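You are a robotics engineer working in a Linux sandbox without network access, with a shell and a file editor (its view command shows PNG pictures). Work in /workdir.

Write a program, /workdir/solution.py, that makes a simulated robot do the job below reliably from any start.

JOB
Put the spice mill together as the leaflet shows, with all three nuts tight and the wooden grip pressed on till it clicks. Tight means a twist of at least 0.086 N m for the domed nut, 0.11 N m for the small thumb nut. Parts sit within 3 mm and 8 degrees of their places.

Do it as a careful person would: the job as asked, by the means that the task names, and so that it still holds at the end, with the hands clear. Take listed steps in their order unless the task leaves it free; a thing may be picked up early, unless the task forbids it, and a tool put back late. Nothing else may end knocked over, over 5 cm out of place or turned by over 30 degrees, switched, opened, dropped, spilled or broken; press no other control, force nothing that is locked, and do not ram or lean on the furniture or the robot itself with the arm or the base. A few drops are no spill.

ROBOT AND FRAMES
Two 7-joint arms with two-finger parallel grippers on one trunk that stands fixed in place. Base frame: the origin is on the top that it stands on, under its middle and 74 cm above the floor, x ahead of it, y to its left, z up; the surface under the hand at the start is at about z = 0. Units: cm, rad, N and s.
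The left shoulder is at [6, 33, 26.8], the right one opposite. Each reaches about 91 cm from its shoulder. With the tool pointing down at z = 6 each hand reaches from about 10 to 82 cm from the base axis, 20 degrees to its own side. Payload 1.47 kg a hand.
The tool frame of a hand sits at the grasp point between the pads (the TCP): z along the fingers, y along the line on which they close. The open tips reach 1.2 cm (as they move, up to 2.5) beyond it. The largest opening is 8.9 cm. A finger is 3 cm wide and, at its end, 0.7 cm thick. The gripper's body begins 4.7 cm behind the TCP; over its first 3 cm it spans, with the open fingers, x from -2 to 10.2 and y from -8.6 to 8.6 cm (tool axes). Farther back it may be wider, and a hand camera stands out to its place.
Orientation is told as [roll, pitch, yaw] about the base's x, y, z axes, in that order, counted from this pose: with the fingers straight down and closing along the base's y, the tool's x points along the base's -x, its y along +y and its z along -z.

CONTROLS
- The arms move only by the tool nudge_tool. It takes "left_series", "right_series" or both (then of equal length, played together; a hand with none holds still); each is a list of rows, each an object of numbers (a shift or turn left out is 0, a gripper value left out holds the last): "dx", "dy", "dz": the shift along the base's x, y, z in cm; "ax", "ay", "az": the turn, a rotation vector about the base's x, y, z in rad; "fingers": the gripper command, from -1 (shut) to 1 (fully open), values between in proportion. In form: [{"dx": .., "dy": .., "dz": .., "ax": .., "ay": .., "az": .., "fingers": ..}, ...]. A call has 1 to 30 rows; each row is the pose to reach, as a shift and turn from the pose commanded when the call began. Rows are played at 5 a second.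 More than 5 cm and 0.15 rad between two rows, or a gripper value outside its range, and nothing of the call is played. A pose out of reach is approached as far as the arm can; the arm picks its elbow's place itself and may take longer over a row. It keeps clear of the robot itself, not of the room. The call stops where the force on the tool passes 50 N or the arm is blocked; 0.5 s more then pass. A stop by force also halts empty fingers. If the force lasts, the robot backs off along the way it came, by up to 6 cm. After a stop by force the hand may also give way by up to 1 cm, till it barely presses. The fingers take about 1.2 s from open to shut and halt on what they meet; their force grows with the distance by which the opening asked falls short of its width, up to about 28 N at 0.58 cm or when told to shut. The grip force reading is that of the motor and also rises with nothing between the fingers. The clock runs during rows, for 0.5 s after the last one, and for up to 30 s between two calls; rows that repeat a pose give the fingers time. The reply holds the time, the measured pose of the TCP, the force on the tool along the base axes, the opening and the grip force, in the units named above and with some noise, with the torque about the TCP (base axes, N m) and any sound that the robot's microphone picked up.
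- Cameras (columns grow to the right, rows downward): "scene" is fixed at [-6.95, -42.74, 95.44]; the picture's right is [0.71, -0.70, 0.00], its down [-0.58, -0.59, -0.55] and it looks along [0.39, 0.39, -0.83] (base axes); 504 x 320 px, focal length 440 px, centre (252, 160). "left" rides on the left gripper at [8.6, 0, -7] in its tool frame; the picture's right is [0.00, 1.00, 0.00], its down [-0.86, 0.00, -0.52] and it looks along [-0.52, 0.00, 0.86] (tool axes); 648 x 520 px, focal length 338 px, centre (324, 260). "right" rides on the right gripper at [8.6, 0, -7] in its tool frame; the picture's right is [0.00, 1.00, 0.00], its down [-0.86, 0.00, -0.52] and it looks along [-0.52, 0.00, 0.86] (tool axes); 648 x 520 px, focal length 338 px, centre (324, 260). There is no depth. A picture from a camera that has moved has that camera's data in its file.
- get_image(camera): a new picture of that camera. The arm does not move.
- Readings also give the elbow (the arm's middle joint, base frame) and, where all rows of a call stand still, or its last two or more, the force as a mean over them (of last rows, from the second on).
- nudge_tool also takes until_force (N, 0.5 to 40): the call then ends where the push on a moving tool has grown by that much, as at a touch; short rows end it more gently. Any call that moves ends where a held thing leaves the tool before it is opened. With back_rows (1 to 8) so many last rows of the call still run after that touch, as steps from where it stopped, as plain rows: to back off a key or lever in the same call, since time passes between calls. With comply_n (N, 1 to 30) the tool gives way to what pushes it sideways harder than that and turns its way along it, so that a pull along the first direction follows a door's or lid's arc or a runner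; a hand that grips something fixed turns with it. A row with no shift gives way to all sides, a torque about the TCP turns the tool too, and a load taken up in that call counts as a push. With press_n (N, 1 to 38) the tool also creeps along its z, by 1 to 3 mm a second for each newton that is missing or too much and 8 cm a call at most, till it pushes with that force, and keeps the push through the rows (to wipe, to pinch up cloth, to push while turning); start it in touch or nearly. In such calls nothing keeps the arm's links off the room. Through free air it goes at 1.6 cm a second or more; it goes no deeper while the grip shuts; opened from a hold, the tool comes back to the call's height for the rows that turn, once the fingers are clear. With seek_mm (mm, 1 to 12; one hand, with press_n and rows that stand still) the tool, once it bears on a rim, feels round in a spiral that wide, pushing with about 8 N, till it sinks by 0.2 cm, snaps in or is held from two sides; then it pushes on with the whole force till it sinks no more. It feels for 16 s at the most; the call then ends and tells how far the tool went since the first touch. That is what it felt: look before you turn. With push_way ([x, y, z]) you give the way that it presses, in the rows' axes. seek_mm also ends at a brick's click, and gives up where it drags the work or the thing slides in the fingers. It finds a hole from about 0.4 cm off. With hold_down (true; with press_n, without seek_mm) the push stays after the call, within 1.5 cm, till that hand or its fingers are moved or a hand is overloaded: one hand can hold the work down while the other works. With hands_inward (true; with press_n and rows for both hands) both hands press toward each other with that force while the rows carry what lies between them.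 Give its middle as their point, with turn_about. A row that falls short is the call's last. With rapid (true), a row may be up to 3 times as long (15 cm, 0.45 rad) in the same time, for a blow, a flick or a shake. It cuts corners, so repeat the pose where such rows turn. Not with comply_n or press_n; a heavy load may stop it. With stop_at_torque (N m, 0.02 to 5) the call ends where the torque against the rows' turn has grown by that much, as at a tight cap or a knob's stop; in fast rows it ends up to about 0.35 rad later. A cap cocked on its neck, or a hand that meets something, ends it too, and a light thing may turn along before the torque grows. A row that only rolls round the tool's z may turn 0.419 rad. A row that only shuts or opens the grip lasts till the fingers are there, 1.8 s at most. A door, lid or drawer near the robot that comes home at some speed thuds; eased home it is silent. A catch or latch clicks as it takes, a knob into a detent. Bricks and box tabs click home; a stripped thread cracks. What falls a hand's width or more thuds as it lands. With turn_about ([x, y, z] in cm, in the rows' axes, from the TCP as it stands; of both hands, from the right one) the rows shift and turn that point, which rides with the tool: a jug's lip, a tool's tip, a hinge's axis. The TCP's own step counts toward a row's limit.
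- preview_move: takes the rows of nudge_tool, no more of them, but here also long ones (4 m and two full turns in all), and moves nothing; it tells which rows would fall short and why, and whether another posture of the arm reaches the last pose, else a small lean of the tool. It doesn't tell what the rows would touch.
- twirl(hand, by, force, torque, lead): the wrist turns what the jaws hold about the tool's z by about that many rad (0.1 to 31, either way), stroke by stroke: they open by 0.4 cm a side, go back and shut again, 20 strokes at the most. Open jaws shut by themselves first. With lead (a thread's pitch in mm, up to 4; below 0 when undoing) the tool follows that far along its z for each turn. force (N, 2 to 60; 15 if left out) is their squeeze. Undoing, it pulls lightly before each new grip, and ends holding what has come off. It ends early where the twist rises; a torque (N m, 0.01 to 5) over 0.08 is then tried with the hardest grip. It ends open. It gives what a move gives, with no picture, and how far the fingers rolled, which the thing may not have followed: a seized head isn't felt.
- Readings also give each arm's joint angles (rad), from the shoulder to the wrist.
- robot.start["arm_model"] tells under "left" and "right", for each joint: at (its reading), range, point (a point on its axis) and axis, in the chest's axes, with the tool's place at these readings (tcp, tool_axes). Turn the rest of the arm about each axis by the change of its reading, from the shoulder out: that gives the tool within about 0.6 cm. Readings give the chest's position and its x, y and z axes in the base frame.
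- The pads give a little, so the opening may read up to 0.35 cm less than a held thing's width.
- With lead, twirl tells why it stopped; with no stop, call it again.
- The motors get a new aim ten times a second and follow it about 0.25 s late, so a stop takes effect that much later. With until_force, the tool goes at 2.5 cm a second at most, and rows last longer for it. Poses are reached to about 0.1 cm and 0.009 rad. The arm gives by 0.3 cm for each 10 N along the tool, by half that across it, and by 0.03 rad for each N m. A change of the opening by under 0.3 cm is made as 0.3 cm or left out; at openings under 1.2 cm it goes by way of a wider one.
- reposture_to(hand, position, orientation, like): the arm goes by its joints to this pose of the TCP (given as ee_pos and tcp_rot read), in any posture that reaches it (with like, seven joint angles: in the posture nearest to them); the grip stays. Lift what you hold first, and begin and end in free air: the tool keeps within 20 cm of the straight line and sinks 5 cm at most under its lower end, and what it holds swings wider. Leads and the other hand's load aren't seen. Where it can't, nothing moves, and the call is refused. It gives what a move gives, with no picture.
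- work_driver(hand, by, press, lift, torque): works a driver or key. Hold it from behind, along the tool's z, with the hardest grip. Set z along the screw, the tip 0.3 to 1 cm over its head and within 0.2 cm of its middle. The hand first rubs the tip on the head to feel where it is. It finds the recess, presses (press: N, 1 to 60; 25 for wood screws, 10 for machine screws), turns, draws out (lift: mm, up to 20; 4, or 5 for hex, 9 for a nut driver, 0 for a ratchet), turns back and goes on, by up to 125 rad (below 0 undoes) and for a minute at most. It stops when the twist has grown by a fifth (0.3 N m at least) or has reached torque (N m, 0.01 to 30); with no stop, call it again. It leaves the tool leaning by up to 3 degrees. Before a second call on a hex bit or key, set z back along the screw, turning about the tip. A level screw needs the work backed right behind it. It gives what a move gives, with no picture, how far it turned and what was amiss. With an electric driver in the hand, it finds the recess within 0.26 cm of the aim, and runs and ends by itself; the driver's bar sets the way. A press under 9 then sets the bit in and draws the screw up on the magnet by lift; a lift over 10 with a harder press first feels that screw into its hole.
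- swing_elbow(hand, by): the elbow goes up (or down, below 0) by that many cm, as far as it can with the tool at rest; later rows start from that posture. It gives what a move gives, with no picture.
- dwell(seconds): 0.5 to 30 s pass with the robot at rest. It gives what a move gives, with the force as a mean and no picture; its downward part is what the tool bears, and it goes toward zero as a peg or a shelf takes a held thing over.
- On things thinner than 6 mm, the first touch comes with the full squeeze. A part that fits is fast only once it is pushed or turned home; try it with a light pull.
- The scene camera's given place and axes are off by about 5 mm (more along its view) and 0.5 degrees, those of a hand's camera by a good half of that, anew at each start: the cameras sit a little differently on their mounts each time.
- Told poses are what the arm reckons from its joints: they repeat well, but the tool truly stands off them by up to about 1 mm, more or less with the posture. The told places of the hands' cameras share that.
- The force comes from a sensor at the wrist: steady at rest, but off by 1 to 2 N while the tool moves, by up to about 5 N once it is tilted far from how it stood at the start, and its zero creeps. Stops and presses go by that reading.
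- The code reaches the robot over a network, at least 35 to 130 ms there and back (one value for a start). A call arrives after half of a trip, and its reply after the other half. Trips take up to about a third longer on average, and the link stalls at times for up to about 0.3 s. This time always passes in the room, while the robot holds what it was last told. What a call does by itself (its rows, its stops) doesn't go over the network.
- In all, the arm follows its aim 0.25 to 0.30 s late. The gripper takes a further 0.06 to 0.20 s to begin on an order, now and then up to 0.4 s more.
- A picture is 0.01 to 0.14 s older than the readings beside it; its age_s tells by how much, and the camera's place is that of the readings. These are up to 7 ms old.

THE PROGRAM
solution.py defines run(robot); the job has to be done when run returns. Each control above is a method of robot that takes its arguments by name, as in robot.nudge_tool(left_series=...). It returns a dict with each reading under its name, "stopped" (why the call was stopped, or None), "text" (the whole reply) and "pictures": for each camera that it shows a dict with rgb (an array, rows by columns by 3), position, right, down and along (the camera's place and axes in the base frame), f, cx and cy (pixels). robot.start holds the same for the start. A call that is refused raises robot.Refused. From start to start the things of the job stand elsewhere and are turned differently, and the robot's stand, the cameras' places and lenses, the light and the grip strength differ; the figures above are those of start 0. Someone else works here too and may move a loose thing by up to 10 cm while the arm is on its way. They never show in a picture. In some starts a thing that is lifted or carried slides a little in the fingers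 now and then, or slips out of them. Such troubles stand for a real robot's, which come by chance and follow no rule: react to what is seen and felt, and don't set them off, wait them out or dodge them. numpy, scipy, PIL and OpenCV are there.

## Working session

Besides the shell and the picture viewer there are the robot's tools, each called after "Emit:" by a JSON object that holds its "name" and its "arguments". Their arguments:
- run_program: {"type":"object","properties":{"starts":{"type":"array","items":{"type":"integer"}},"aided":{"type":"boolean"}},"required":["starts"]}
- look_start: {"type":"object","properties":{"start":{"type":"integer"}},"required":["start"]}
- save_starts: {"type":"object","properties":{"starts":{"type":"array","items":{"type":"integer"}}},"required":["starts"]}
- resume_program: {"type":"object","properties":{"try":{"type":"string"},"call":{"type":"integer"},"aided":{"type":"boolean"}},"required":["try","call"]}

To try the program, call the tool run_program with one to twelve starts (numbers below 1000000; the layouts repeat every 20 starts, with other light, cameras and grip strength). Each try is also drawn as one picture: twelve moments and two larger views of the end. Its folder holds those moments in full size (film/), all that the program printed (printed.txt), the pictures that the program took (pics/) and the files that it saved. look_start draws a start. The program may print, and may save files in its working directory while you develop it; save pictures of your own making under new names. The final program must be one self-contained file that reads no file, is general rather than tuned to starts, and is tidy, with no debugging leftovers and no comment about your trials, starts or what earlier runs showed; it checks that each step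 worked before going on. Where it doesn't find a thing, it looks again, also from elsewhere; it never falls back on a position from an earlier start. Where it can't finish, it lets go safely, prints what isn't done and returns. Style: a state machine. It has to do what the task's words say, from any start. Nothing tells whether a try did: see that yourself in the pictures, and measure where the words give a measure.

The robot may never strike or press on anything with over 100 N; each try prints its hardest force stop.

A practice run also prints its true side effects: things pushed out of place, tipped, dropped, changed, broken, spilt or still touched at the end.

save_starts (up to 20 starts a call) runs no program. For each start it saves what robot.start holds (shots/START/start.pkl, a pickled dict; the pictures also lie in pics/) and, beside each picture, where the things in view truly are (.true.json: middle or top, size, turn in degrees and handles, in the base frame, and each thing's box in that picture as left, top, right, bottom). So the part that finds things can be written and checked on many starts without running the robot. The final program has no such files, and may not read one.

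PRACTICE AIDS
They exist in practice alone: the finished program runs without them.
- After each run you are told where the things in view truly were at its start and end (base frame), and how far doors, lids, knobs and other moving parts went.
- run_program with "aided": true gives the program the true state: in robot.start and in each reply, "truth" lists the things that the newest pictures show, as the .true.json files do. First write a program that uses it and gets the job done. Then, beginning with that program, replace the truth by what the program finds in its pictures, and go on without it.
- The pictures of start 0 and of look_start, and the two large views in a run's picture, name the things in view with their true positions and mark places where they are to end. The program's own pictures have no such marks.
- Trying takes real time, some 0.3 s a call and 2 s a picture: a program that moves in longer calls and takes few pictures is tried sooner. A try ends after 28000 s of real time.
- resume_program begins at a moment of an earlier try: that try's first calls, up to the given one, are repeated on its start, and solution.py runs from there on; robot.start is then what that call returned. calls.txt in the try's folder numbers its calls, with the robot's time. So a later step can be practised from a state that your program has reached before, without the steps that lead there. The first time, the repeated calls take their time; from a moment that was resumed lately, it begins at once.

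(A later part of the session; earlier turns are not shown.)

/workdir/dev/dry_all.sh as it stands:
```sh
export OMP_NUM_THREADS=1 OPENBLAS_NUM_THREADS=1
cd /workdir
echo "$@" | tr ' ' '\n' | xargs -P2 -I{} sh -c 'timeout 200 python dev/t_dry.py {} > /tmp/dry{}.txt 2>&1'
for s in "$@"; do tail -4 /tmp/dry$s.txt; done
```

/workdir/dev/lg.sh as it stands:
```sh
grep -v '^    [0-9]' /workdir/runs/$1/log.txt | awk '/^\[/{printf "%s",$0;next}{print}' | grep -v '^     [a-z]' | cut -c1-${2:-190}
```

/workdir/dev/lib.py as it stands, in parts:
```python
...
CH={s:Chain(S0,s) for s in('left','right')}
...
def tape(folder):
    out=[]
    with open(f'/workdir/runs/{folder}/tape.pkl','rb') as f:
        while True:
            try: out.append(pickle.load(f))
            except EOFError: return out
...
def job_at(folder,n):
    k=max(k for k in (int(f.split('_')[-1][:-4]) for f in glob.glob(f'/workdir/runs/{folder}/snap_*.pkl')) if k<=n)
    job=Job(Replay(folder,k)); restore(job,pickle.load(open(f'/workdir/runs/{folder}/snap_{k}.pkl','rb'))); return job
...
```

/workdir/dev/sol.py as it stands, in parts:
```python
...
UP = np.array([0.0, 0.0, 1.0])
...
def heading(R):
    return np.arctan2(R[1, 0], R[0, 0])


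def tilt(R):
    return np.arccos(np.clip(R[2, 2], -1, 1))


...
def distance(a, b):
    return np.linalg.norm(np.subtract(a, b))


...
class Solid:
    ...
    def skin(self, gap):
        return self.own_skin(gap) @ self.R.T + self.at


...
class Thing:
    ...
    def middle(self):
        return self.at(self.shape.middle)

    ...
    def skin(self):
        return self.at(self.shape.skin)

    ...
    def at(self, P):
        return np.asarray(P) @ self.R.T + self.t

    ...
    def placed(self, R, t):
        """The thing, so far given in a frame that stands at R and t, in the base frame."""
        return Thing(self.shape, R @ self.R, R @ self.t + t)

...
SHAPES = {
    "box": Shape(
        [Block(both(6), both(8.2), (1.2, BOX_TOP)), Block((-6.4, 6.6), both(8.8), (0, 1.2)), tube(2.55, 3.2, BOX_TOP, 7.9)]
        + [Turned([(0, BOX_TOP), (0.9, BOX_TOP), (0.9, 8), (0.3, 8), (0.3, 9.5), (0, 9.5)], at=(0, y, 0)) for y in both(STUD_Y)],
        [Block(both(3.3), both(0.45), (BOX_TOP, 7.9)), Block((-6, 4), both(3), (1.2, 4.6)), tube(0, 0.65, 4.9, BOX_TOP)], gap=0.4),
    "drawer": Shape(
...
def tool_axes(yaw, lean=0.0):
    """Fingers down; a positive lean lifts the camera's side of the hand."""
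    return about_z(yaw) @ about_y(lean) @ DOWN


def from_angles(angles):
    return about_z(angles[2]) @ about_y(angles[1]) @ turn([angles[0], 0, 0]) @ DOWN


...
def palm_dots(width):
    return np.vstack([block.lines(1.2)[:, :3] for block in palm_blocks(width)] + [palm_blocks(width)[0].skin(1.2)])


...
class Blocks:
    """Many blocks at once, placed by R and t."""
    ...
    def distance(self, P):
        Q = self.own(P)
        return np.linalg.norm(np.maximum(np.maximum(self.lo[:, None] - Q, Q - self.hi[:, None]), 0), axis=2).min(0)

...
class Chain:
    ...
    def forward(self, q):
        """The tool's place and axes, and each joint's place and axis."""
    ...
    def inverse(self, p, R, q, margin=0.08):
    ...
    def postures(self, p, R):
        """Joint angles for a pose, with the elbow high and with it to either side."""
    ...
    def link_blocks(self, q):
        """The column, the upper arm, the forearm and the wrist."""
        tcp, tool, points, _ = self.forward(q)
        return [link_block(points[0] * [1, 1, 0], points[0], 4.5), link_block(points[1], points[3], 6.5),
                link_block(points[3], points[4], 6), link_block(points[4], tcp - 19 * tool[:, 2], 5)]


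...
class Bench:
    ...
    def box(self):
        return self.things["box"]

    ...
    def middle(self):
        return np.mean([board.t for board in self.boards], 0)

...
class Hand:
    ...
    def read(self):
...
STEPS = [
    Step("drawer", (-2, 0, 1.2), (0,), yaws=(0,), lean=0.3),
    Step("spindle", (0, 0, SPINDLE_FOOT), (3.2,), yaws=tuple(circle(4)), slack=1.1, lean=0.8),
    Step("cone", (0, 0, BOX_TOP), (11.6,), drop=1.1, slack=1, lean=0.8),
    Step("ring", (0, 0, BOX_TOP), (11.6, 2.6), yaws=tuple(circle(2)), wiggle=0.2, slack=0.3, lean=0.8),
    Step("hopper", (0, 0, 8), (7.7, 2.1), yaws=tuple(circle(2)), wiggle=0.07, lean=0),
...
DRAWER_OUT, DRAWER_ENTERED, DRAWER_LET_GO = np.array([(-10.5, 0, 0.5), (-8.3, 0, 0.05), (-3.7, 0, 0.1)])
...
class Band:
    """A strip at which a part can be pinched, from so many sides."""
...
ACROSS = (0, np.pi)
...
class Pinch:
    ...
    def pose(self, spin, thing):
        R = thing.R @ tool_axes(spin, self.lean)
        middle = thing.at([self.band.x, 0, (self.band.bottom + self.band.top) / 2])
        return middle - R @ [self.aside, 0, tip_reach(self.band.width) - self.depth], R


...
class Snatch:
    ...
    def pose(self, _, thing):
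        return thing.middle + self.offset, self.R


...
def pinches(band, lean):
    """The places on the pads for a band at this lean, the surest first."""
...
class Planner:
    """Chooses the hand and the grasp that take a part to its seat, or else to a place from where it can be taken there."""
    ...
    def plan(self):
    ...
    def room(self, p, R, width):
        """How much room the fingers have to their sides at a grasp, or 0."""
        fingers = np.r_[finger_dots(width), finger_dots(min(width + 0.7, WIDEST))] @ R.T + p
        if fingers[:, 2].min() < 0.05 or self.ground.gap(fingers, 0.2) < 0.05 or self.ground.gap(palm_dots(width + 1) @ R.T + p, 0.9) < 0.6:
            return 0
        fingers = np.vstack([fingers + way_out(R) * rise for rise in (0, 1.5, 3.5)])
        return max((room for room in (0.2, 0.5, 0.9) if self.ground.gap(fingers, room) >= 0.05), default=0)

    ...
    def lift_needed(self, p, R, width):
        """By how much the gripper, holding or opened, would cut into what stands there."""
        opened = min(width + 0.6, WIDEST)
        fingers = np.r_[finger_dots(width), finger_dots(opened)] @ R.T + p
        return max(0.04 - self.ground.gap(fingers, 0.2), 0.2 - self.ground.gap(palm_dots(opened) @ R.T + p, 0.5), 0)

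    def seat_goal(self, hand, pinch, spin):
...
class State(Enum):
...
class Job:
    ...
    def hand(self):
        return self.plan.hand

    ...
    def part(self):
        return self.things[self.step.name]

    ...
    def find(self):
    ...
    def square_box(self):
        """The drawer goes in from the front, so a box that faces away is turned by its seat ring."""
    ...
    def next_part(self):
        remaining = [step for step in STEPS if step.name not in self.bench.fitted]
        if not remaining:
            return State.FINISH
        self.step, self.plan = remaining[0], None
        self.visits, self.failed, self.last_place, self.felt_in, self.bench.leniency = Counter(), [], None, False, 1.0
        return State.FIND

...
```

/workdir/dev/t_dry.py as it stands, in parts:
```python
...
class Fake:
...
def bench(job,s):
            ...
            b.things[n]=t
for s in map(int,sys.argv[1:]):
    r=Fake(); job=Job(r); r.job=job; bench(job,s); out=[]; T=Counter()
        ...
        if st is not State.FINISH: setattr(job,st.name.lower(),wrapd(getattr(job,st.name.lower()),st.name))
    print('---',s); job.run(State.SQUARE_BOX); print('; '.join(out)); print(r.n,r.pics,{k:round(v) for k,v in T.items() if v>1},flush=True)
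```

```bash
cd /workdir && timeout 570 bash dev/dry_all.sh 1 5 7 11 12 14 17 18 19 8 2>&1 | cut -c1-420
```

```text
--- 1
The spice mill is put together.
drawe:l>DOWN 1.2 l-0.6; drawe:l 1.1 l-0.2; spind:l 0.0 l0.0; cone:r>DOWN 7.1 l99.0 o0.7; cone:l 1.9 l-0.6 d0.6; ring:l 1.0 l-0.6; hoppe:l>DOWN 1.3 l-0.4; hoppe:r 0.0 l0.0; right:r>DOWN 1.6 l-0.6; right:l 0.1 l0.0; left :r 0.6 l0.0; cover:r 0.0 l0.0; colla:l 0.1 l0.0; crank:l 0.6 l-0.2 d0.1; washe:l 1.2 l0.0 o0.7 d0.4; domed:r>DOWN 1.1 l-0.2; domed:l 0.3 l0.0; grip:r 1.5 l-1.0
531 143 {'FIND': 6, 'CHOOSE': 43, 'GRASP': 1, 'CARRY': 12, 'CHECK': 2}
--- 5
The spice mill is put together.
drawe:l>DOWN 0.7 l-0.2; drawe:r 0.3 l0.0; spind:l 0.0 l0.0; cone:l 1.9 l-0.4 d1.0; ring:l 1.0 l-0.6; hoppe:l>DOWN 1.1 l-0.4; hoppe:r 0.0 l0.0; right:r>DOWN 2.2 l-1.8; right:r>DOWN 2.7 l-0.6 d0.0; right:l 0.1 l0.0; left :r>DOWN 1.5 l-0.6; left :r 0.6 l0.0; cover:r 0.2 l-0.2; colla:r 0.5 l0.0; crank:r 1.5 l0.0; washe:r 1.7 l-0.2 o0.7 d0.5; domed:l 0.5 l0.0; grip:r 1.4 l-1.0
531 145 {'FIND': 8, 'CHOOSE': 39, 'GRASP': 1, 'CARRY': 9, 'CHECK': 3}
--- 7
The spice mill is put together.
drawe:r>DOWN 1.1 l0.0; drawe:l 0.4 l-0.2; spind:l 0.0 l0.0; cone:l 1.9 l-0.6 d0.6; ring:l 0.9 l-0.6; hoppe:l>DOWN 0.9 l-0.4; hoppe:l 0.7 l0.0; right:r>DOWN 0.7 l-0.4; right:l 0.3 l0.0; left :r>DOWN 1.8 l-0.6; left :r 0.8 l0.0; cover:r 0.2 l-0.2; colla:r 0.6 l0.4; crank:r 0.7 l0.0; washe:r 1.7 l-0.2 o0.7 d0.5; domed:r>DOWN 1.7 l-0.2; domed:l 0.3 l0.0; grip:r 0.7 l1.0
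528 142 {'FIND': 8, 'CHOOSE': 46, 'GRASP': 1, 'CARRY': 14, 'CHECK': 2}
--- 11
The spice mill is put together.
drawe:l>DOWN 1.5 l-0.6; drawe:l 0.9 l-0.2; spind:l 0.1 l0.0; cone:l 2.2 l-0.6 d0.6; ring:l 1.0 l-0.6; hoppe:l>DOWN 1.2 l-0.6; hoppe:l 0.6 l0.0; right:r>DOWN 1.0 l-0.6; right:l 0.2 l0.0; left :r>DOWN 1.4 l-0.6; left :r 0.4 l0.0; cover:r 0.4 l-0.2; colla:r 0.6 l0.4; crank:r 0.3 l-0.2 d0.1; washe:r 1.6 l-0.2 o0.7 d0.5; domed:l 0.4 l0.0; grip:l 1.9 l1.0
507 140 {'FIND': 9, 'CHOOSE': 39, 'CARRY': 13, 'CHECK': 2}
--- 12
CHOOSE no way to grasp the drawer ['choose:1916'] [(array([19.8, 16.7, 15.2]), array([ 1.07, -0.47,  0.08,  2.71, -0.24,  1.31, -0.5 ])), (array([ 20., -55.,  32.]), array([-1.  , -0.76,  0.  ,  2.41,  0.  ,  1.49, -0.01]))] ('left', array([19.8, 16.7, 15.2]), array([ 0.  , -0.48,  1.4 ]), array([ 1.07, -0.47,  0.08,  2.71, -0.24,  1.31, -0.5 ]))
--- 14
The spice mill is put together.
drawe:l>DOWN 0.8 l-0.4; drawe:r 0.3 l0.0; spind:l 0.0 l0.0; cone:l 2.1 l-0.6 d0.6; ring:l 0.8 l-0.6; hoppe:l>DOWN 0.9 l-0.4; hoppe:l 0.7 l0.0; right:r>DOWN 1.2 l-0.6; right:l 0.3 l0.0; left :r>DOWN 5.2 l2.6; left :r>DOWN 3.0 l-0.6 d0.0; left :r 1.0 l0.0; cover:r 0.2 l-0.2; colla:r 1.0 l-0.6; crank:r 0.2 l0.0; washe:r 1.7 l-0.4 o0.7 d0.5; domed:l 0.8 l0.0; grip:r>DOWN 0.9 l-1.8; grip:l 0.9 l1.0
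539 148 {'FIND': 8, 'CHOOSE': 48, 'GRASP': 1, 'CARRY': 14, 'CHECK': 3}
--- 17
The spice mill is put together.
drawe:l>DOWN 0.9 l-0.2; drawe:r 0.3 l0.0; spind:l 0.0 l0.0; cone:l 2.1 l0.6 d0.6; ring:l 1.0 l-0.6; hoppe:l 0.1 l0.0; right:r>DOWN 1.6 l-0.6; right:l 0.0 l0.0; left :r>DOWN 0.5 l-0.4; left :r 0.5 l0.0; cover:r 0.2 l-0.2; colla:r 0.8 l0.6; crank:r 1.1 l0.0; washe:r 1.6 l-0.2 o0.7 d0.3; domed:r>DOWN 1.2 l-0.4; domed:l 0.1 l0.0; grip:l 2.1 l-1.0
494 139 {'FIND': 6, 'CHOOSE': 33, 'GRASP': 1, 'CARRY': 10, 'CHECK': 3}
--- 19
The spice mill is put together.
drawe:l>DOWN 2.1 l-0.6 d0.1; drawe:l 0.8 l-0.2; spind:l 0.1 l0.0; cone:l 1.8 l-0.6 d0.6; ring:l 0.9 l-0.6; hoppe:l>DOWN 1.1 l-0.4; hoppe:r 0.0 l0.0; right:r>DOWN 2.0 l-0.6; right:l 0.1 l0.0; left :r>DOWN 1.3 l-0.4; left :r 0.5 l0.0; cover:r 0.2 l-0.2; colla:r 0.7 l-0.2; crank:r 1.4 l-0.2; washe:r 1.6 l-0.2 o0.7 d0.5; domed:r>DOWN 1.6 l-0.4; domed:l 0.8 l0.0; grip:r 0.7 l1.0
518 142 {'FIND': 8, 'CHOOSE': 49, 'CARRY': 14, 'CHECK': 2}
--- 8
The spice mill is put together.
drawe:l>DOWN 4.0 l0.4; drawe:r 0.3 l-0.2; spind:l 0.0 l0.0; cone:l 1.9 l-0.6 d0.6; ring:l 0.9 l-0.6; hoppe:l>DOWN 1.8 l-0.4; hoppe:r 0.2 l0.0; right:r>DOWN 2.3 l-0.6; right:r 1.8 l0.0; left :r>DOWN 1.3 l-0.6; left :r 0.3 l0.0; cover:r 0.4 l-0.2; colla:r 0.1 l0.0; crank:r 0.4 l0.0; washe:r 1.8 l-0.4 o0.7 d0.5; domed:r>DOWN 4.0 l-0.8; domed:l 0.7 l0.0; grip:r 2.3 l-1.0
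523 141 {'FIND': 7, 'CHOOSE': 59, 'CARRY': 14, 'CHECK': 4}
```

```bash
cd /workdir && export OMP_NUM_THREADS=1 OPENBLAS_NUM_THREADS=1 && cat /tmp/dry18.txt | tail -5 | cut -c1-400; cat dev/build.py; cd dev; cat > t_x.py <<'E'
from lib import *
import lib
src=open('t_dry.py').read(); exec(src[:src.index('for s in map(int')])
r=Fake(); job=Job(r); r.job=job; bench(job,1); B=job.bench
for n in ('drawer','spindle'):
    job.step=[s for s in STEPS if s.name==n][0]; B.things[n]=Thing(SHAPES[n],B.box.R,B.box.at(job.step.seat)); B.fitted.append(n)
job.step=STEPS[2]; print(job.part.t,np.degrees(tilt(job.part.R)),B.box.t,B.things['holder'].t,[b.t for b in B.boards])
for n,t in B.things.items():
    d=np.linalg.norm(t.skin[:,:2]-job.part.middle[:2],axis=1).min()
    if d<6: print(n,d)
pl=Planner(job.rig,job.step,[]); p=pl.plan(); print(p.pinch,p.cost)
E
timeout 550 python t_x.py
```

```text
import glob,sys
def source(debug=None):
    s=''.join(open(f).read() for f in sorted(glob.glob('/workdir/src/[0-9]*.py')))
    for d in (debug.split(',') if debug else []): s+='\n\n'+open(f'/workdir/src/{d}.py').read()
    return s.rstrip('\n')+'\n'
if __name__=='__main__':
    s=source(sys.argv[1] if len(sys.argv)>1 else None)
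    for a in sys.argv[2:]:
        k=a.split('=')[0]; assert f'\n{k} = None\n' in s; s=s.replace(f'\n{k} = None\n',f'\n{k} = {a.split("=",1)[1]}\n')
    compile(s,'s','exec'); open('/workdir/solution.py','w').write(s)
[48.3  28.38  0.17] 8.537736462515939e-07 [38.12 11.23  0.01] [41.46 29.21  0.79] [array([ 32.39, -12.63,   0.  ]), array([32.45, 36.41, -0.01])]
leaflet 0.13913285481126483
holder 5.3557527450770195
cone 0.6174869138040072
Snatch(band=Band(width=np.float64(3.1), bottom=0, top=0, sides=(np.float64(0.0), np.float64(0.2617993877991494), np.float64(0.5235987755982988), np.float64(0.7853981633974483), np.float64(1.0471975511965976), np.float64(1.3089969389957472), np.float64(1.5707963267948966), np.float64(1.832595714594046), np.float64(2.0943951023931953), np.float64(2.356194490192345), np.float64(2.6179938779914944), np.float64(2.8797932657906435), np.float64(3.141592653589793), np.float64(3.4033920413889427), np.float64(3.665191429188092), np.float64(3.926990816987241), np.float64(4.1887902047863905), np.float64(4.4505895925855405), np.float64(4.71238898038469), np.float64(4.974188368183839), np.float64(5.235987755982989), np.float64(5.497787143782138), np.float64(5.759586531581287), np.float64(6.021385919380436)), x=0.0, cost=0.0, play=1.2), offset=array([-1.21,  0.  ,  2.33]), R=array([[ 0.76, -0.  ,  0.64],
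       [-0.  , -1.  , -0.  ],
       [ 0.64,  0.  , -0.76]])) 7.130984890836707
```

```bash
cd /workdir && export OMP_NUM_THREADS=1 OPENBLAS_NUM_THREADS=1 && bash dev/lg.sh 031_start41 170 | grep "cone" | head -8; cd dev; cat > t_x.py <<'E'
from lib import *
import lib,glob
snaps=sorted(int(f.split('_')[-1][:-4]) for f in glob.glob('/workdir/runs/031_start41/snap_*.pkl'))
job=job_at('031_start41',snaps[2]); job.next_part(); job.find(); B=job.bench
print(job.step.name,job.part.t,np.degrees(tilt(job.part.R)),B.things['leaflet'].t,heading(B.things['leaflet'].R))
t0=time.time(); pl=Planner(job.rig,job.step,[]); p=pl.plan(); print(type(p.pinch),p.hand.side,p.cost,p.to_seat,time.time()-t0)
src=open('t_dry.py').read(); exec(src[:src.index('for s in map(int')])
r=Fake(); job=Job(r); r.job=job; bench(job,1); B=job.bench; print(B.things['leaflet'].t,heading(B.things['leaflet'].R))
E
timeout 550 python t_x.py; (time V=1 timeout 280 python t_dry.py 18) 2>&1 | tail -22 | cut -c1-200
```

```text
[117 228s] FIND cone  => CHOOSE cpu 0.9 cone at [45.42 32.89  1.79] tilt 0 yaw 99 | err [ 0.12 -0.11 -0.01] tilt 0 yaw -88
[124 240s] CHOOSE cone  => GRASP cpu 2.9 left seat True cost 2.1 x 0.0 lean -0.59 aside 1 depth 0.05 open 4.8 drop 0.62
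[124 240s] GRASP cone  => CARRY cpu 0.1 cone at [45.46 32.86  5.27] tilt 0 yaw 99 | err [ 0.16 -0.14  3.47] tilt 0 yaw -88
[133 264s] CARRY cone  => LINE_UP cpu 2.2 cone at [38.36 11.33 22.82] tilt 0 yaw -160 | err [-0.04  0.13  0.02] tilt 0 yaw 11
[140 275s] LINE_UP cone  => INSERT cpu 0.5 cone at [38.15 11.52 19.81] tilt 0 yaw -160 | err [0.05 0.22 0.01] tilt 1 yaw 11
[145 280s] INSERT cone  => RELEASE cpu 0.0 cone at [38.15 11.39  8.87] tilt 0 yaw -160 | err [  0.05   0.09 -10.93] tilt 1 yaw 11
[148 297s] RELEASE cone  => CHECK cpu 0.0 cone at [38.15 11.39  8.87] tilt 0 yaw -160 | err [  0.05   0.09 -10.93] tilt 1 yaw 11
[152 303s] CHECK cone  => NEXT_PART cpu 0.5 cone at [38.25 11.35  8.22] tilt 0 yaw -160 | err [0.15 0.05 0.02] tilt 0 yaw 8
cone [45.42 32.89  0.79] 0.00015374090538995238 [48.57 21.33  0.17] -3.359455567962194e-05
<class 'lib.Pinch'> left 2.0954930622739316 True 2.4154155254364014
[48.46 21.34  0.17] 0.0034055352881775533
--- 18
drawe:l>DOWN 5.7 l99.0 o0.7 36 [25.53  0.64  0.8 ] [26.   1.   0.8]
drawe:r>DOWN 5.8 l99.0 o0.7 29 [26.   1.   0.8] [ 19. -14.   0.]
drawe:r>DOWN 7.3 l99.0 o0.7 10 [ 19. -14.   0.] [ 19. -14.   0.]
drawe:r>DOWN 8.5 l99.0 o0.7 10 [ 19. -14.   0.] [26. -9.  0.]
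drawe:l>DOWN 6.3 l99.0 o0.7 21 [26. -9.  0.] [26. -9.  0.]
drawe:l>DOWN 7.3 l99.0 o0.7 19 [26. -9.  0.] [39.   5.   0.8]
drawe:r>DOWN 7.1 l99.0 o0.7 16 [39.   5.   0.8] [32.   1.   0.8]
drawe:l>DOWN 7.9 l99.0 o0.7 25 [32.   1.   0.8] [31.   4.   0.8]
drawe:l>DOWN 7.0 l99.0 o0.7 17 [31.   4.   0.8] [31.   4.   0.8]
drawe:l>DOWN 8.2 l99.0 o0.7 14 [31.   4.   0.8] [26.   1.   0.8]
drawe:r>DOWN 8.1 l99.0 o0.7 26 [26.   1.   0.8] [ 26. -15.   0.]
drawe:r>DOWN 9.8 l99.0 o0.7 9 [ 26. -15.   0.] [ 26. -15.   0.]
drawe:r>DOWN 10.0 l99.0 o0.7 11 [ 26. -15.   0.] [ 36.  -46.    0.8]
drawe:r>DOWN 7.0 l99.0 o0.7 23 [ 36.  -46.    0.8] [ 36.  -46.    0.8]

real	4m40.009s
user	4m39.882s
sys	0m0.104s
```

```bash
cd /workdir && export OMP_NUM_THREADS=1 OPENBLAS_NUM_THREADS=1 && bash dev/lg.sh 031_start58 170 | grep "drawer" | head -8; cd dev; cat > t_x.py <<'E'
from lib import *
import lib,glob
src=open('t_dry.py').read(); exec(src[:src.index('for s in map(int')])
for s in (18,12):
    r=Fake(); job=Job(r); r.job=job; r.state='SQUARE_BOX'; bench(job,s); B=job.bench
    while job.square_box() is State.SQUARE_BOX: pass
    job.step=STEPS[0]; print(s,'box',B.box.t,heading(B.box.R),'drawer',job.part.t,heading(job.part.R),tilt(job.part.R))
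    pl=Planner(job.rig,job.step,[])
    for band in (Band(5.6,0.5,2.3,ACROSS,-2.4),Band(5.6,1,2.8,ACROSS,-2.4)):
      for h in job.rig.hands:
        for spin in ACROSS:
          out=[]
          for lean in (-0.196,0,0.196):
            for pinch in pinches(band,lean)[:3]:
                p,R=pinch.pose(spin,Thing(pl.shape,np.eye(3),job.step.seat+DRAWER_LET_GO).placed(B.box.R,B.box.t))
                out.append(f"{pl.lift_needed(p,R,5.6):.1f}{'+' if pl.seat_goal(h,pinch,spin) else '-'}{pl.room(*pinch.pose(spin,job.part),5.6)}")
          print(band.bottom,h.side,round(spin),out)
E
timeout 550 python t_x.py
```

```text
[29 46s] FIND drawer  => CHOOSE cpu 1.1 drawer at [25.55  0.53  2.4 ] tilt 0 yaw 0 | err [-0.05  0.03 -0.  ] tilt 0 yaw 0
[33 74s] CHOOSE drawer  => GRASP cpu 1.0 right seat True cost 0.8 x -2.4 lean -0.20 aside 0.4 depth 0.6 open 7.3 drop 0.00
[33 74s] GRASP drawer  => CARRY cpu 0.1 drawer at [25.63  0.56  5.81] tilt 0 yaw 0 | err [0.03 0.06 3.41] tilt 0 yaw 0
[40 90s] CARRY drawer  => GAUGE cpu 1.2 drawer at [ 24.38 -17.72  13.19] tilt 0 yaw -2 | err [0.08 0.08 0.09] tilt 0 yaw -2
[49 102s] GAUGE drawer  => LINE_UP cpu 0.0 drawer at [ 26.55 -17.87  10.9 ] tilt 0 yaw -1 | err [ 2.25 -0.07 -2.2 ] tilt 0 yaw -2
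[53 115s] LINE_UP drawer  => SLIDE_IN cpu 0.8 drawer at [ 24.41 -17.88   3.33] tilt 0 yaw -2 | err [ 0.01 -0.08  0.03] tilt 0 yaw -1
[58 123s] SLIDE_IN drawer  => PUSH_HOME cpu 0.0 drawer at [ 31.17 -18.03   2.92] tilt 0 yaw -2 | err [ 6.77 -0.23 -0.38] tilt 0 yaw -1
[64 137s] PUSH_HOME drawer  => NEXT_PART cpu 0.2 drawer at [ 34.87 -18.16   2.82] tilt 0 yaw -2 | err [-0.03 -0.16  0.02] tilt 0 yaw -1
18 box [ 36.87 -18.22   0.01] -0.027140289007593597 drawer [25.53  0.64  0.8 ] -0.0006254426921001816 0.0
0.5 left 0 ['0.0-0.9', '0.0-0.9', '0.0-0.9', '0.0-0.9', '0.0-0.9', '0.0-0.9', '2.7-0.9', '3.0-0.9', '3.0-0.9']
0.5 left 3 ['2.7-0.9', '3.0-0.9', '3.0-0.9', '0.0-0.9', '0.0-0.9', '0.0-0.9', '0.0-0.9', '0.0-0.9', '0.0-0.9']
0.5 right 0 ['0.0-0.9', '0.0-0.9', '0.0-0.9', '0.0-0.9', '0.0-0.9', '0.0-0.9', '2.7-0.9', '3.0-0.9', '3.0-0.9']
0.5 right 3 ['2.7-0.9', '3.0-0.9', '3.0-0.9', '0.0-0.9', '0.0-0.9', '0.0-0.9', '0.0-0.9', '0.0-0.9', '0.0-0.9']
1 left 0 ['0.0-0.9', '0.0-0.9', '0.0-0.9', '0.0-0.9', '0.0-0.9', '0.0-0.9', '2.2-0.9', '2.5-0.9', '2.5-0.9']
1 left 3 ['2.2-0.9', '2.5-0.9', '2.5-0.9', '0.0-0.9', '0.0-0.9', '0.0-0.9', '0.0-0.9', '0.0-0.9', '0.0-0.9']
1 right 0 ['0.0-0.9', '0.0-0.9', '0.0-0.9', '0.0-0.9', '0.0-0.9', '0.0-0.9', '2.2-0.9', '2.5-0.9', '2.5-0.9']
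1 right 3 ['2.2-0.9', '2.5-0.9', '2.5-0.9', '0.0-0.9', '0.0-0.9', '0.0-0.9', '0.0-0.9', '0.0-0.9', '0.0-0.9']
12 box [30.55  6.97  0.01] -5.76452437941825e-17 drawer [20.69 25.57  0.79] 0.00271416847373365 0.0
0.5 left 0 ['0.0-0.9', '0.0-0.9', '0.0-0.9', '0.0-0.9', '0.0-0.9', '0.0-0.9', '3.0-0.9', '3.0-0.9', '3.0-0.9']
0.5 left 3 ['3.0-0.9', '3.0-0.9', '3.0-0.9', '0.0-0.9', '0.0-0.9', '0.0-0.9', '0.0-0.9', '0.0-0.9', '0.0-0.9']
0.5 right 0 ['0.0-0.9', '0.0-0.9', '0.0-0.9', '0.0-0.9', '0.0-0.9', '0.0-0.9', '3.0-0.9', '3.0-0.9', '3.0-0.9']
0.5 right 3 ['3.0-0.9', '3.0-0.9', '3.0-0.9', '0.0-0.9', '0.0-0.9', '0.0-0.9', '0.0-0.9', '0.0-0.9', '0.0-0.9']
1 left 0 ['0.0-0.9', '0.0-0.9', '0.0-0.9', '0.0-0.9', '0.0-0.9', '0.0-0.9', '2.5-0.9', '2.5-0.9', '2.5-0.9']
1 left 3 ['2.5-0.9', '2.5-0.9', '2.5-0.9', '0.0-0.9', '0.0-0.9', '0.0-0.9', '0.0-0.9', '0.0-0.9', '0.0-0.9']
1 right 0 ['0.0-0.9', '0.0-0.9', '0.0-0.9', '0.0-0.9', '0.0-0.9', '0.0-0.9', '2.5-0.9', '2.5-0.9', '2.5-0.9']
1 right 3 ['2.5-0.9', '2.5-0.9', '2.5-0.9', '0.0-0.9', '0.0-0.9', '0.0-0.9', '0.0-0.9', '0.0-0.9', '0.0-0.9']
```

```bash
cd /workdir/dev && export OMP_NUM_THREADS=1 OPENBLAS_NUM_THREADS=1 && cat > t_x.py <<'E'
from lib import *
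for s in (58,52,45,41,47,57):
    T=tape(f'031_start{s}'); out=[]
    for e in T:
        r=e[3]
        if e[1] in('nudge_tool','reposture_to') and 'refused' not in r:
            for side in('left','right'):
                q=r[side+'_joint angles']
                if q[3]>2.93 and (side+'_series' in e[2] or e[2].get('hand')==side): out.append((e[0],side[0],q[3],round(r[side+'_ee_pos'][2],1)))
    print(s,out[:22])
ch=CH['right']
for d in (20,21,22,23,24,25,26,28):
    p=np.array([6+d,-33,3.]); R=tool_axes(0); q=next(ch.postures(p+[8,0,0],R))
    print(d,[None if (x:=ch.inverse(p+z*UP,R,q,0)) is None else float(x[3].round(2)) for z in (0,2.5,5,7.5,10,15,20,32)])
E
timeout 550 python t_x.py
```

```text
58 [(55, 'r', 2.981, 5.2), (58, 'r', 2.985, 5.2), (59, 'r', 2.962, 5.2), (60, 'r', 2.965, 4.8), (65, 'r', 3.039, 8.8), (66, 'r', 3.039, 8.8), (67, 'r', 3.081, 4.7), (68, 'r', 2.965, 4.7), (69, 'r', 2.964, 4.7), (70, 'r', 2.988, 4.7), (367, 'r', 3.056, 8.0), (368, 'r', 3.056, 8.0), (370, 'r', 3.053, 8.1), (371, 'r', 3.081, 3.5), (372, 'r', 3.082, 3.5), (373, 'r', 3.068, 7.0), (600, 'r', 2.932, 8.0), (601, 'r', 2.932, 7.9), (603, 'r', 2.936, 7.9), (604, 'r', 2.964, 4.3), (605, 'r', 2.964, 4.3), (606, 'r', 2.932, 7.8)]
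52 [(87, 'l', 3.016, 9.7), (88, 'l', 3.016, 9.7), (90, 'l', 3.023, 9.7), (91, 'l', 3.074, 4.3), (92, 'l', 3.075, 4.3), (93, 'l', 3.049, 7.7), (111, 'r', 3.063, 17.6), (146, 'r', 3.058, 17.7), (181, 'r', 3.065, 17.6), (216, 'r', 3.06, 17.7), (251, 'r', 3.058, 17.7)]
45 [(35, 'l', 2.948, 9.6), (36, 'l', 2.948, 9.6), (38, 'l', 2.95, 9.6), (39, 'l', 2.998, 4.3), (40, 'l', 2.997, 4.4), (41, 'l', 2.969, 7.9), (250, 'l', 3.014, 10.9), (251, 'l', 3.014, 10.9), (253, 'l', 3.019, 11.0), (254, 'l', 3.077, 6.6), (255, 'l', 3.077, 6.6), (256, 'l', 3.035, 10.2), (299, 'r', 2.957, 7.4), (300, 'r', 2.955, 7.4), (302, 'r', 2.943, 7.4), (303, 'r', 2.964, 3.2), (304, 'r', 2.964, 3.2), (305, 'r', 2.948, 6.7), (306, 'r', 2.948, 6.7), (327, 'r', 3.014, 7.8), (328, 'r', 3.012, 7.8), (330, 'r', 3.023, 7.9)]
41 [(35, 'l', 3.026, 9.6), (36, 'l', 3.028, 9.6), (38, 'l', 3.026, 9.7), (39, 'l', 3.091, 4.3), (40, 'l', 3.094, 4.3), (41, 'l', 3.058, 7.8), (67, 'l', 2.951, 4.7), (178, 'r', 2.95, 30.3), (218, 'l', 2.985, 10.9), (219, 'l', 2.985, 10.9), (221, 'l', 2.991, 10.9), (222, 'l', 3.047, 6.6), (223, 'l', 3.047, 6.6), (224, 'l', 3.005, 10.2), (266, 'r', 2.937, 8.7), (267, 'r', 2.969, 4.1), (268, 'r', 2.969, 4.1), (269, 'r', 2.946, 7.6), (344, 'r', 2.948, 14.9), (350, 'r', 2.944, 3.1), (351, 'r', 2.944, 3.1)]
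47 [(241, 'r', 3.044, 28.7), (289, 'l', 3.018, 10.9), (290, 'l', 3.018, 10.9), (292, 'l', 3.018, 10.9), (293, 'l', 3.079, 6.7), (294, 'l', 3.077, 6.7), (295, 'l', 3.03, 10.2), (331, 'r', 3.051, 8.0), (332, 'r', 3.051, 8.0), (334, 'r', 3.053, 8.1), (335, 'r', 3.081, 3.4), (336, 'r', 3.081, 3.4), (337, 'r', 3.065, 7.0), (421, 'r', 2.937, 3.1), (422, 'r', 2.937, 3.1)]
57 [(35, 'l', 2.958, 9.6), (36, 'l', 2.958, 9.6), (38, 'l', 2.953, 9.6), (39, 'l', 3.005, 4.3), (40, 'l', 3.005, 4.3), (41, 'l', 2.976, 7.8), (263, 'r', 2.985, 8.8), (264, 'r', 2.985, 8.8), (266, 'r', 2.986, 8.8), (267, 'r', 3.023, 4.3), (268, 'r', 3.023, 4.3), (269, 'r', 2.997, 7.8), (341, 'r', 2.962, 14.8), (343, 'r', 2.948, 7.6), (344, 'r', 2.948, 7.6), (346, 'r', 2.943, 7.6), (347, 'r', 2.967, 3.2), (348, 'r', 2.967, 3.2), (349, 'r', 2.953, 6.7), (644, 'r', 2.948, 8.9), (645, 'r', 2.948, 8.9), (647, 'r', 2.95, 9.0)]
20 [3.16, 3.15, 3.13, 3.09, 3.04, 2.92, 2.78, 2.4]
21 [3.13, 3.12, 3.1, 3.06, 3.01, 2.9, 2.76, 2.39]
22 [3.09, 3.08, 3.06, 3.02, 2.98, 2.87, 2.74, 2.37]
23 [3.05, 3.04, 3.02, 2.98, 2.94, 2.84, 2.71, 2.35]
24 [3.01, 3.0, 2.98, 2.95, 2.91, 2.81, 2.69, 2.33]Traceback (most recent call last):
  File "/workdir/dev/t_x.py", line 13, in <module>
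    p=np.array([6+d,-33,3.]); R=tool_axes(0); q=next(ch.postures(p+[8,0,0],R))
                                                ~~~~^^^^^^^^^^^^^^^^^^^^^^^^^^
StopIteration
```

```bash
cd /workdir/dev && export OMP_NUM_THREADS=1 OPENBLAS_NUM_THREADS=1 && cat > t_x.py <<'E'
from lib import *
T=tape('031_start45')
for e in T:
    if e[0] in (333,334,336): print(e[0],e[3]['text'][-600:].split('chest axes')[-1])
ch=CH['right']
for e in T:
    if e[0] in (303,305,306,327,330,331,333):
        r=e[3]; q=np.array(r['right_joint angles']); p,R=np.array(r['right_ee_pos']),from_angles(r['right_tcp_rot']); lb=ch.link_blocks(q)
        pts=ch.forward(q)[2]; pal=palm_dots(2.0)@R.T+p
        print(e[0],p,r['right_tcp_rot'],q,'wrist',pts[4],'r',distance(pts[4][:2],pts[0][:2]).round(1),'palm-axis',np.linalg.norm(pal[:,:2]-pts[0][:2],axis=1).min().round(1),pal[np.linalg.norm(pal[:,:2]-pts[0][:2],axis=1).argmin()],'palm-shoulder',np.linalg.norm(pal-pts[0],axis=1).min().round(1))
E
timeout 550 python t_x.py; grep -h "out of reach" -c ../runs/031_start*/calls.txt
```

```text
333 : [[1.0, 0.0, 0.0], [0.0, 1.0, 0.0], [0.0, 0.0, 1.0]]
334 : [[1.0, 0.0, 0.0], [0.0, 1.0, 0.0], [0.0, 0.0, 1.0]]
336 : [[1.0, 0.0, 0.0], [0.0, 1.0, 0.0], [0.0, 0.0, 1.0]]
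303 [  9.67 -22.24   3.24] [-0.011, -0.605, -1.93] [ 1.18 -0.21  0.04  2.96  0.03  1.   -0.01] wrist [ 12.56 -15.01  27.82] r 19.1 palm-axis 11.0 [  9.62 -22.63  13.23] palm-shoulder 16.8
305 [  9.61 -22.29   6.71] [-0.011, -0.605, -1.93] [ 1.18 -0.38  0.04  2.95  0.03  1.18 -0.01] wrist [ 12.53 -15.03  31.33] r 19.1 palm-axis 10.9 [  9.56 -22.68  16.7 ] palm-shoulder 14.8
306 [  9.61 -22.3    6.7 ] [-0.011, -0.605, -1.93] [ 1.18 -0.38  0.04  2.95  0.03  1.18 -0.01] wrist [ 12.53 -15.03  31.33] r 19.1 palm-axis 10.9 [  9.56 -22.69  16.69] palm-shoulder 14.8
327 [  9.44 -23.56   7.83] [-0.009, -0.595, -1.316] [ 0.9  -0.71  0.8   3.01  0.28  1.28 -0.57] wrist [  3.56 -16.24  31.86] r 16.9 palm-axis 9.0 [  7.82 -24.18  18.25] palm-shoulder 12.2
330 [  9.37 -23.59   7.88] [0.005, -0.583, -1.333] [ 0.91 -0.74  0.79  3.02  0.29  1.28 -0.56] wrist [  3.37 -16.59  31.99] r 16.6 palm-axis 8.8 [  7.66 -24.35  18.27] palm-shoulder 12.0
331 [  9.48 -23.65   2.92] [0.003, -0.587, -1.334] [ 0.96 -0.39  0.7   3.06  0.12  0.96 -0.36] wrist [  4.99 -16.76  27.43] r 16.3 palm-axis 8.8 [  7.77 -24.36  13.32] palm-shoulder 15.1
333 [  9.45 -23.56   4.06] [0.003, -0.587, -1.334] [ 0.99 -0.46  0.67  3.06  0.14  1.03 -0.39] wrist [  4.76 -16.7   28.53] r 16.3 palm-axis 8.9 [  7.74 -24.27  14.46] palm-shoulder 14.3
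0
0
0
0
0
0
0
0
0
0
0
0
```

```bash
cd /workdir/dev && export OMP_NUM_THREADS=1 OPENBLAS_NUM_THREADS=1 && cat > t_x.py <<'E'
from lib import *
T=tape('031_start45')
for e in T:
    if e[0] in (333,334,336,338): print(e[0],[l for l in e[3]['text'].split('\n') if not l.startswith(('left_','right_','chest','clock'))], {k:v for k,v in e[2].items() if 'series' not in k}, len(e[2].get('right_series',[])), e[2].get('right_series',[{}])[-1])
E
timeout 550 python t_x.py
```

```text
333 ["right hand out of reach, approached as far as the arm can: row 5 (row 5: the arm would meet the robot's body; short by 0.4 cm and 0.0 rad)", "right joints allow a turn about the tool's z of: [0.175, 0.0]"] {'until_force': 12} 11 {'dx': 0.0, 'dy': 0.0, 'dz': 3.5, 'ax': 0.0, 'ay': 0.0, 'az': 0.0}
334 ["right hand out of reach, approached as far as the arm can: row 1 (row 1: the arm would meet the robot's body; short by 2.5 cm and 0.0 rad)", "right joints allow a turn about the tool's z of: [0.175, 0.0]"] {} 14 {'dx': 0.0, 'dy': 0.0, 'dz': 29.94, 'ax': 0.0, 'ay': 0.0, 'az': 0.0}
336 ["right hand out of reach, approached as far as the arm can: row 1 (row 1: the arm would meet the robot's body; short by 2.5 cm and 0.0 rad)", "right joints allow a turn about the tool's z of: [0.175, 0.0]"] {} 14 {'dx': 0.0, 'dy': 0.0, 'dz': 29.94, 'ax': 0.0, 'ay': 0.0, 'az': 0.0}
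338 ["right hand out of reach, approached as far as the arm can: row 1 (row 1: the arm would meet the robot's body; short by 2.5 cm and 0.0 rad)", "right joints allow a turn about the tool's z of: [0.175, 0.0]"] {} 14 {'dx': 0.0, 'dy': 0.0, 'dz': 29.95, 'ax': 0.0, 'ay': 0.0, 'az': 0.0}
```

```bash
cd /workdir/dev && export OMP_NUM_THREADS=1 OPENBLAS_NUM_THREADS=1 && cat > t_x.py <<'E'
from lib import *
import os
res=[]
for f in sorted(glob.glob('/workdir/runs/0[23]*/tape.pkl')):
    folder=f.split('/')[-2]
    try: T=tape(folder)
    except Exception as ex: continue
    for e in T:
        r=e[3]
        if e[1] in('nudge_tool','reposture_to') and 'refused' not in r:
            side=e[2].get('hand') or ('left' if 'left_series' in e[2] else 'right'); ch=CH[side]
            q=np.array(r[side+'_joint angles']); p,R=np.array(r[side+'_ee_pos']),from_angles(r[side+'_tcp_rot'])
            pal=palm_dots(round(r[side+'_grip_width']))@R.T+p; sh=ch.points[0]
            d=np.linalg.norm(pal[:,:2]-sh[:2],axis=1); ds=np.linalg.norm(pal-sh,axis=1).min()
            body="robot's body" in r.get('text','')
            if d.min()<12.5 or body: res.append((body,round(d.min(),1),round(ds,1),round(Blocks(ch.link_blocks(q)[1:2]).distance(pal).min(),1),folder,e[0],side[0],e[1][:3],p.round(0).tolist(),np.round(r[side+'_tcp_rot'],1).tolist(),q.round(1).tolist()))
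seen=set()
for x in sorted(res,key=lambda x:(-x[0],x[2])):
    k=(x[0],x[4],x[5]//12,x[6])
    if k not in seen and len(seen)<34: seen.add(k); print(*x)
E
timeout 550 python t_x.py
```

```text
True 8.6 11.4 4.5 024_start0 353 r nud [17.0, -33.0, 11.0] [0.0, -0.6, 2.2] [-0.4, -0.6, -0.1, 3.0, 0.2, 1.4, 0.4]
True 8.9 14.3 7.6 031_start45 333 r nud [9.0, -24.0, 4.0] [0.0, -0.6, -1.3] [1.0, -0.5, 0.7, 3.1, 0.1, 1.0, -0.4]
True 8.9 14.3 7.6 031_start45 336 r nud [9.0, -24.0, 4.0] [0.0, -0.6, -1.3] [1.0, -0.5, 0.7, 3.1, 0.1, 1.0, -0.4]
True 8.9 14.3 7.6 031_start45 348 r nud [9.0, -24.0, 4.0] [0.0, -0.6, -1.3] [1.0, -0.5, 0.7, 3.1, 0.1, 1.0, -0.4]
True 8.9 14.3 7.6 031_start45 360 r nud [9.0, -24.0, 4.0] [0.0, -0.6, -1.3] [1.0, -0.5, 0.7, 3.1, 0.1, 1.0, -0.4]
True 8.9 14.3 7.6 031_start45 372 r nud [9.0, -24.0, 4.0] [0.0, -0.6, -1.3] [1.0, -0.5, 0.7, 3.1, 0.1, 1.0, -0.4]
False 7.2 7.2 1.6 023_start19 97 r rep [13.0, -19.0, 17.0] [0.0, -0.1, 1.7] [1.0, -1.4, -0.0, 3.1, 0.0, 1.4, 2.4]
False 7.3 7.3 2.2 022_start5 104 r rep [8.0, -20.0, 17.0] [0.0, -0.1, -1.0] [1.5, -1.4, 0.0, 3.0, -0.0, 1.6, -0.6]
False 7.3 7.6 1.1 021_start6 59 l nud [22.0, 31.0, 16.0] [0.0, 0.2, 0.0] [0.5, -1.0, -0.4, 2.9, -0.3, 1.4, -2.7]
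False 2.6 8.6 1.2 024_start0 363 r rep [14.0, -30.0, 31.0] [0.0, 0.1, -0.7] [0.2, -1.4, -0.0, 2.6, 0.1, 2.0, -2.3]
False 9.1 9.1 3.2 028_start34 383 r rep [11.0, -14.0, 17.0] [-0.0, -0.1, 1.7] [1.2, -1.1, 0.1, 3.0, 0.1, 1.2, 2.6]
False 6.1 9.6 2.8 031_start49 339 r nud [15.0, -21.0, 28.0] [-0.0, -0.0, 0.3] [1.0, -1.3, -0.0, 2.7, -0.0, 1.7, -2.5]
False 9.8 9.8 3.0 022_start1 117 r nud [16.0, -24.0, 22.0] [0.0, -0.5, 2.8] [0.3, -0.9, -0.1, 2.8, 0.2, 1.7, 0.6]
False 8.6 9.8 2.7 028_start20 1387 l rep [20.0, 34.0, 26.0] [-0.0, 0.1, 1.0] [-0.1, -1.2, -0.0, 2.7, 0.1, 1.7, -2.2]
False 9.9 9.9 2.5 031_start50 571 r nud [21.0, -39.0, 16.0] [0.0, 0.4, -1.2] [-0.7, -0.8, 0.0, 2.9, 0.2, 1.4, -2.7]
False 8.8 10.0 2.8 031_start49 210 l rep [20.0, 33.0, 26.0] [-0.0, 0.1, -1.0] [0.1, -1.2, 0.0, 2.7, -0.1, 1.7, 2.2]
False 8.8 10.0 2.8 031_start49 389 l rep [20.0, 33.0, 26.0] [0.0, 0.1, -1.0] [0.2, -1.2, 0.0, 2.7, -0.1, 1.7, 2.3]
False 9.3 10.0 3.5 031_start57 341 r rep [16.0, -24.0, 15.0] [-0.0, -0.5, 2.8] [0.3, -0.9, -0.1, 3.0, 0.2, 1.5, 0.5]
False 7.0 10.1 2.4 028_start32 112 r rep [19.0, -29.0, 29.0] [0.0, 0.1, 2.4] [0.5, -1.3, 0.0, 2.7, -0.1, 1.7, 1.2]
False 7.1 10.1 2.5 028_start32 259 r rep [19.0, -29.0, 29.0] [0.0, 0.1, 2.4] [0.5, -1.3, 0.0, 2.7, -0.1, 1.7, 1.2]
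False 7.0 10.1 2.5 028_start32 406 r rep [19.0, -29.0, 29.0] [-0.0, 0.1, 2.4] [0.5, -1.3, 0.0, 2.7, -0.1, 1.7, 1.2]
False 9.1 10.1 2.4 031_start49 217 r rep [20.0, -38.0, 26.0] [0.0, 0.1, 0.7] [-0.2, -1.2, 0.0, 2.7, -0.1, 1.7, 2.2]
False 9.1 10.1 2.4 031_start49 396 r rep [20.0, -38.0, 26.0] [0.0, 0.1, 0.7] [-0.2, -1.2, 0.0, 2.7, -0.1, 1.7, 2.2]
False 9.5 10.2 3.5 023_start17 96 r rep [16.0, -24.0, 15.0] [-0.0, -0.5, 2.8] [0.3, -0.9, -0.1, 3.0, 0.2, 1.5, 0.6]
False 10.0 10.4 3.8 023_start15 103 r rep [12.0, -17.0, 17.0] [0.0, -0.1, 2.1] [1.1, -1.3, -0.0, 3.0, 0.1, 1.3, 2.2]
False 9.7 10.5 3.6 031_start41 344 r rep [16.0, -24.0, 15.0] [-0.0, -0.5, 2.8] [0.3, -0.9, -0.1, 2.9, 0.2, 1.5, 0.6]
False 7.0 10.8 3.3 028_start32 161 r rep [19.0, -29.0, 30.0] [0.0, 0.1, 2.4] [0.5, -1.3, 0.0, 2.7, -0.1, 1.7, 1.2]
False 7.0 10.8 3.2 028_start32 504 r rep [19.0, -29.0, 30.0] [0.0, 0.1, 2.4] [0.5, -1.3, 0.0, 2.7, -0.1, 1.7, 1.2]
False 7.7 10.8 3.7 028_start38 88 r rep [19.0, -36.0, 29.0] [-0.0, 0.1, 0.7] [-0.1, -1.2, 0.0, 2.7, -0.1, 1.8, 2.3]
False 10.9 10.9 3.7 028_start25 414 r nud [17.0, -34.0, 16.0] [-0.0, -0.6, -3.1] [-0.0, -0.7, 0.0, 2.8, -0.0, 1.6, -0.0]
False 7.1 10.9 3.3 028_start32 210 r rep [19.0, -29.0, 30.0] [0.0, 0.1, 2.4] [0.5, -1.3, 0.0, 2.7, -0.1, 1.7, 1.2]
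False 7.0 10.9 3.3 028_start32 308 r rep [19.0, -29.0, 30.0] [-0.0, 0.1, 2.4] [0.5, -1.3, 0.0, 2.7, -0.1, 1.7, 1.2]
False 7.1 10.9 3.3 028_start32 357 r rep [19.0, -29.0, 30.0] [0.0, 0.1, 2.4] [0.5, -1.3, 0.0, 2.7, -0.1, 1.7, 1.2]
False 7.1 10.9 3.3 028_start32 455 r rep [19.0, -29.0, 30.0] [0.0, 0.1, 2.4] [0.5, -1.3, 0.0, 2.7, -0.1, 1.7, 1.2]
```

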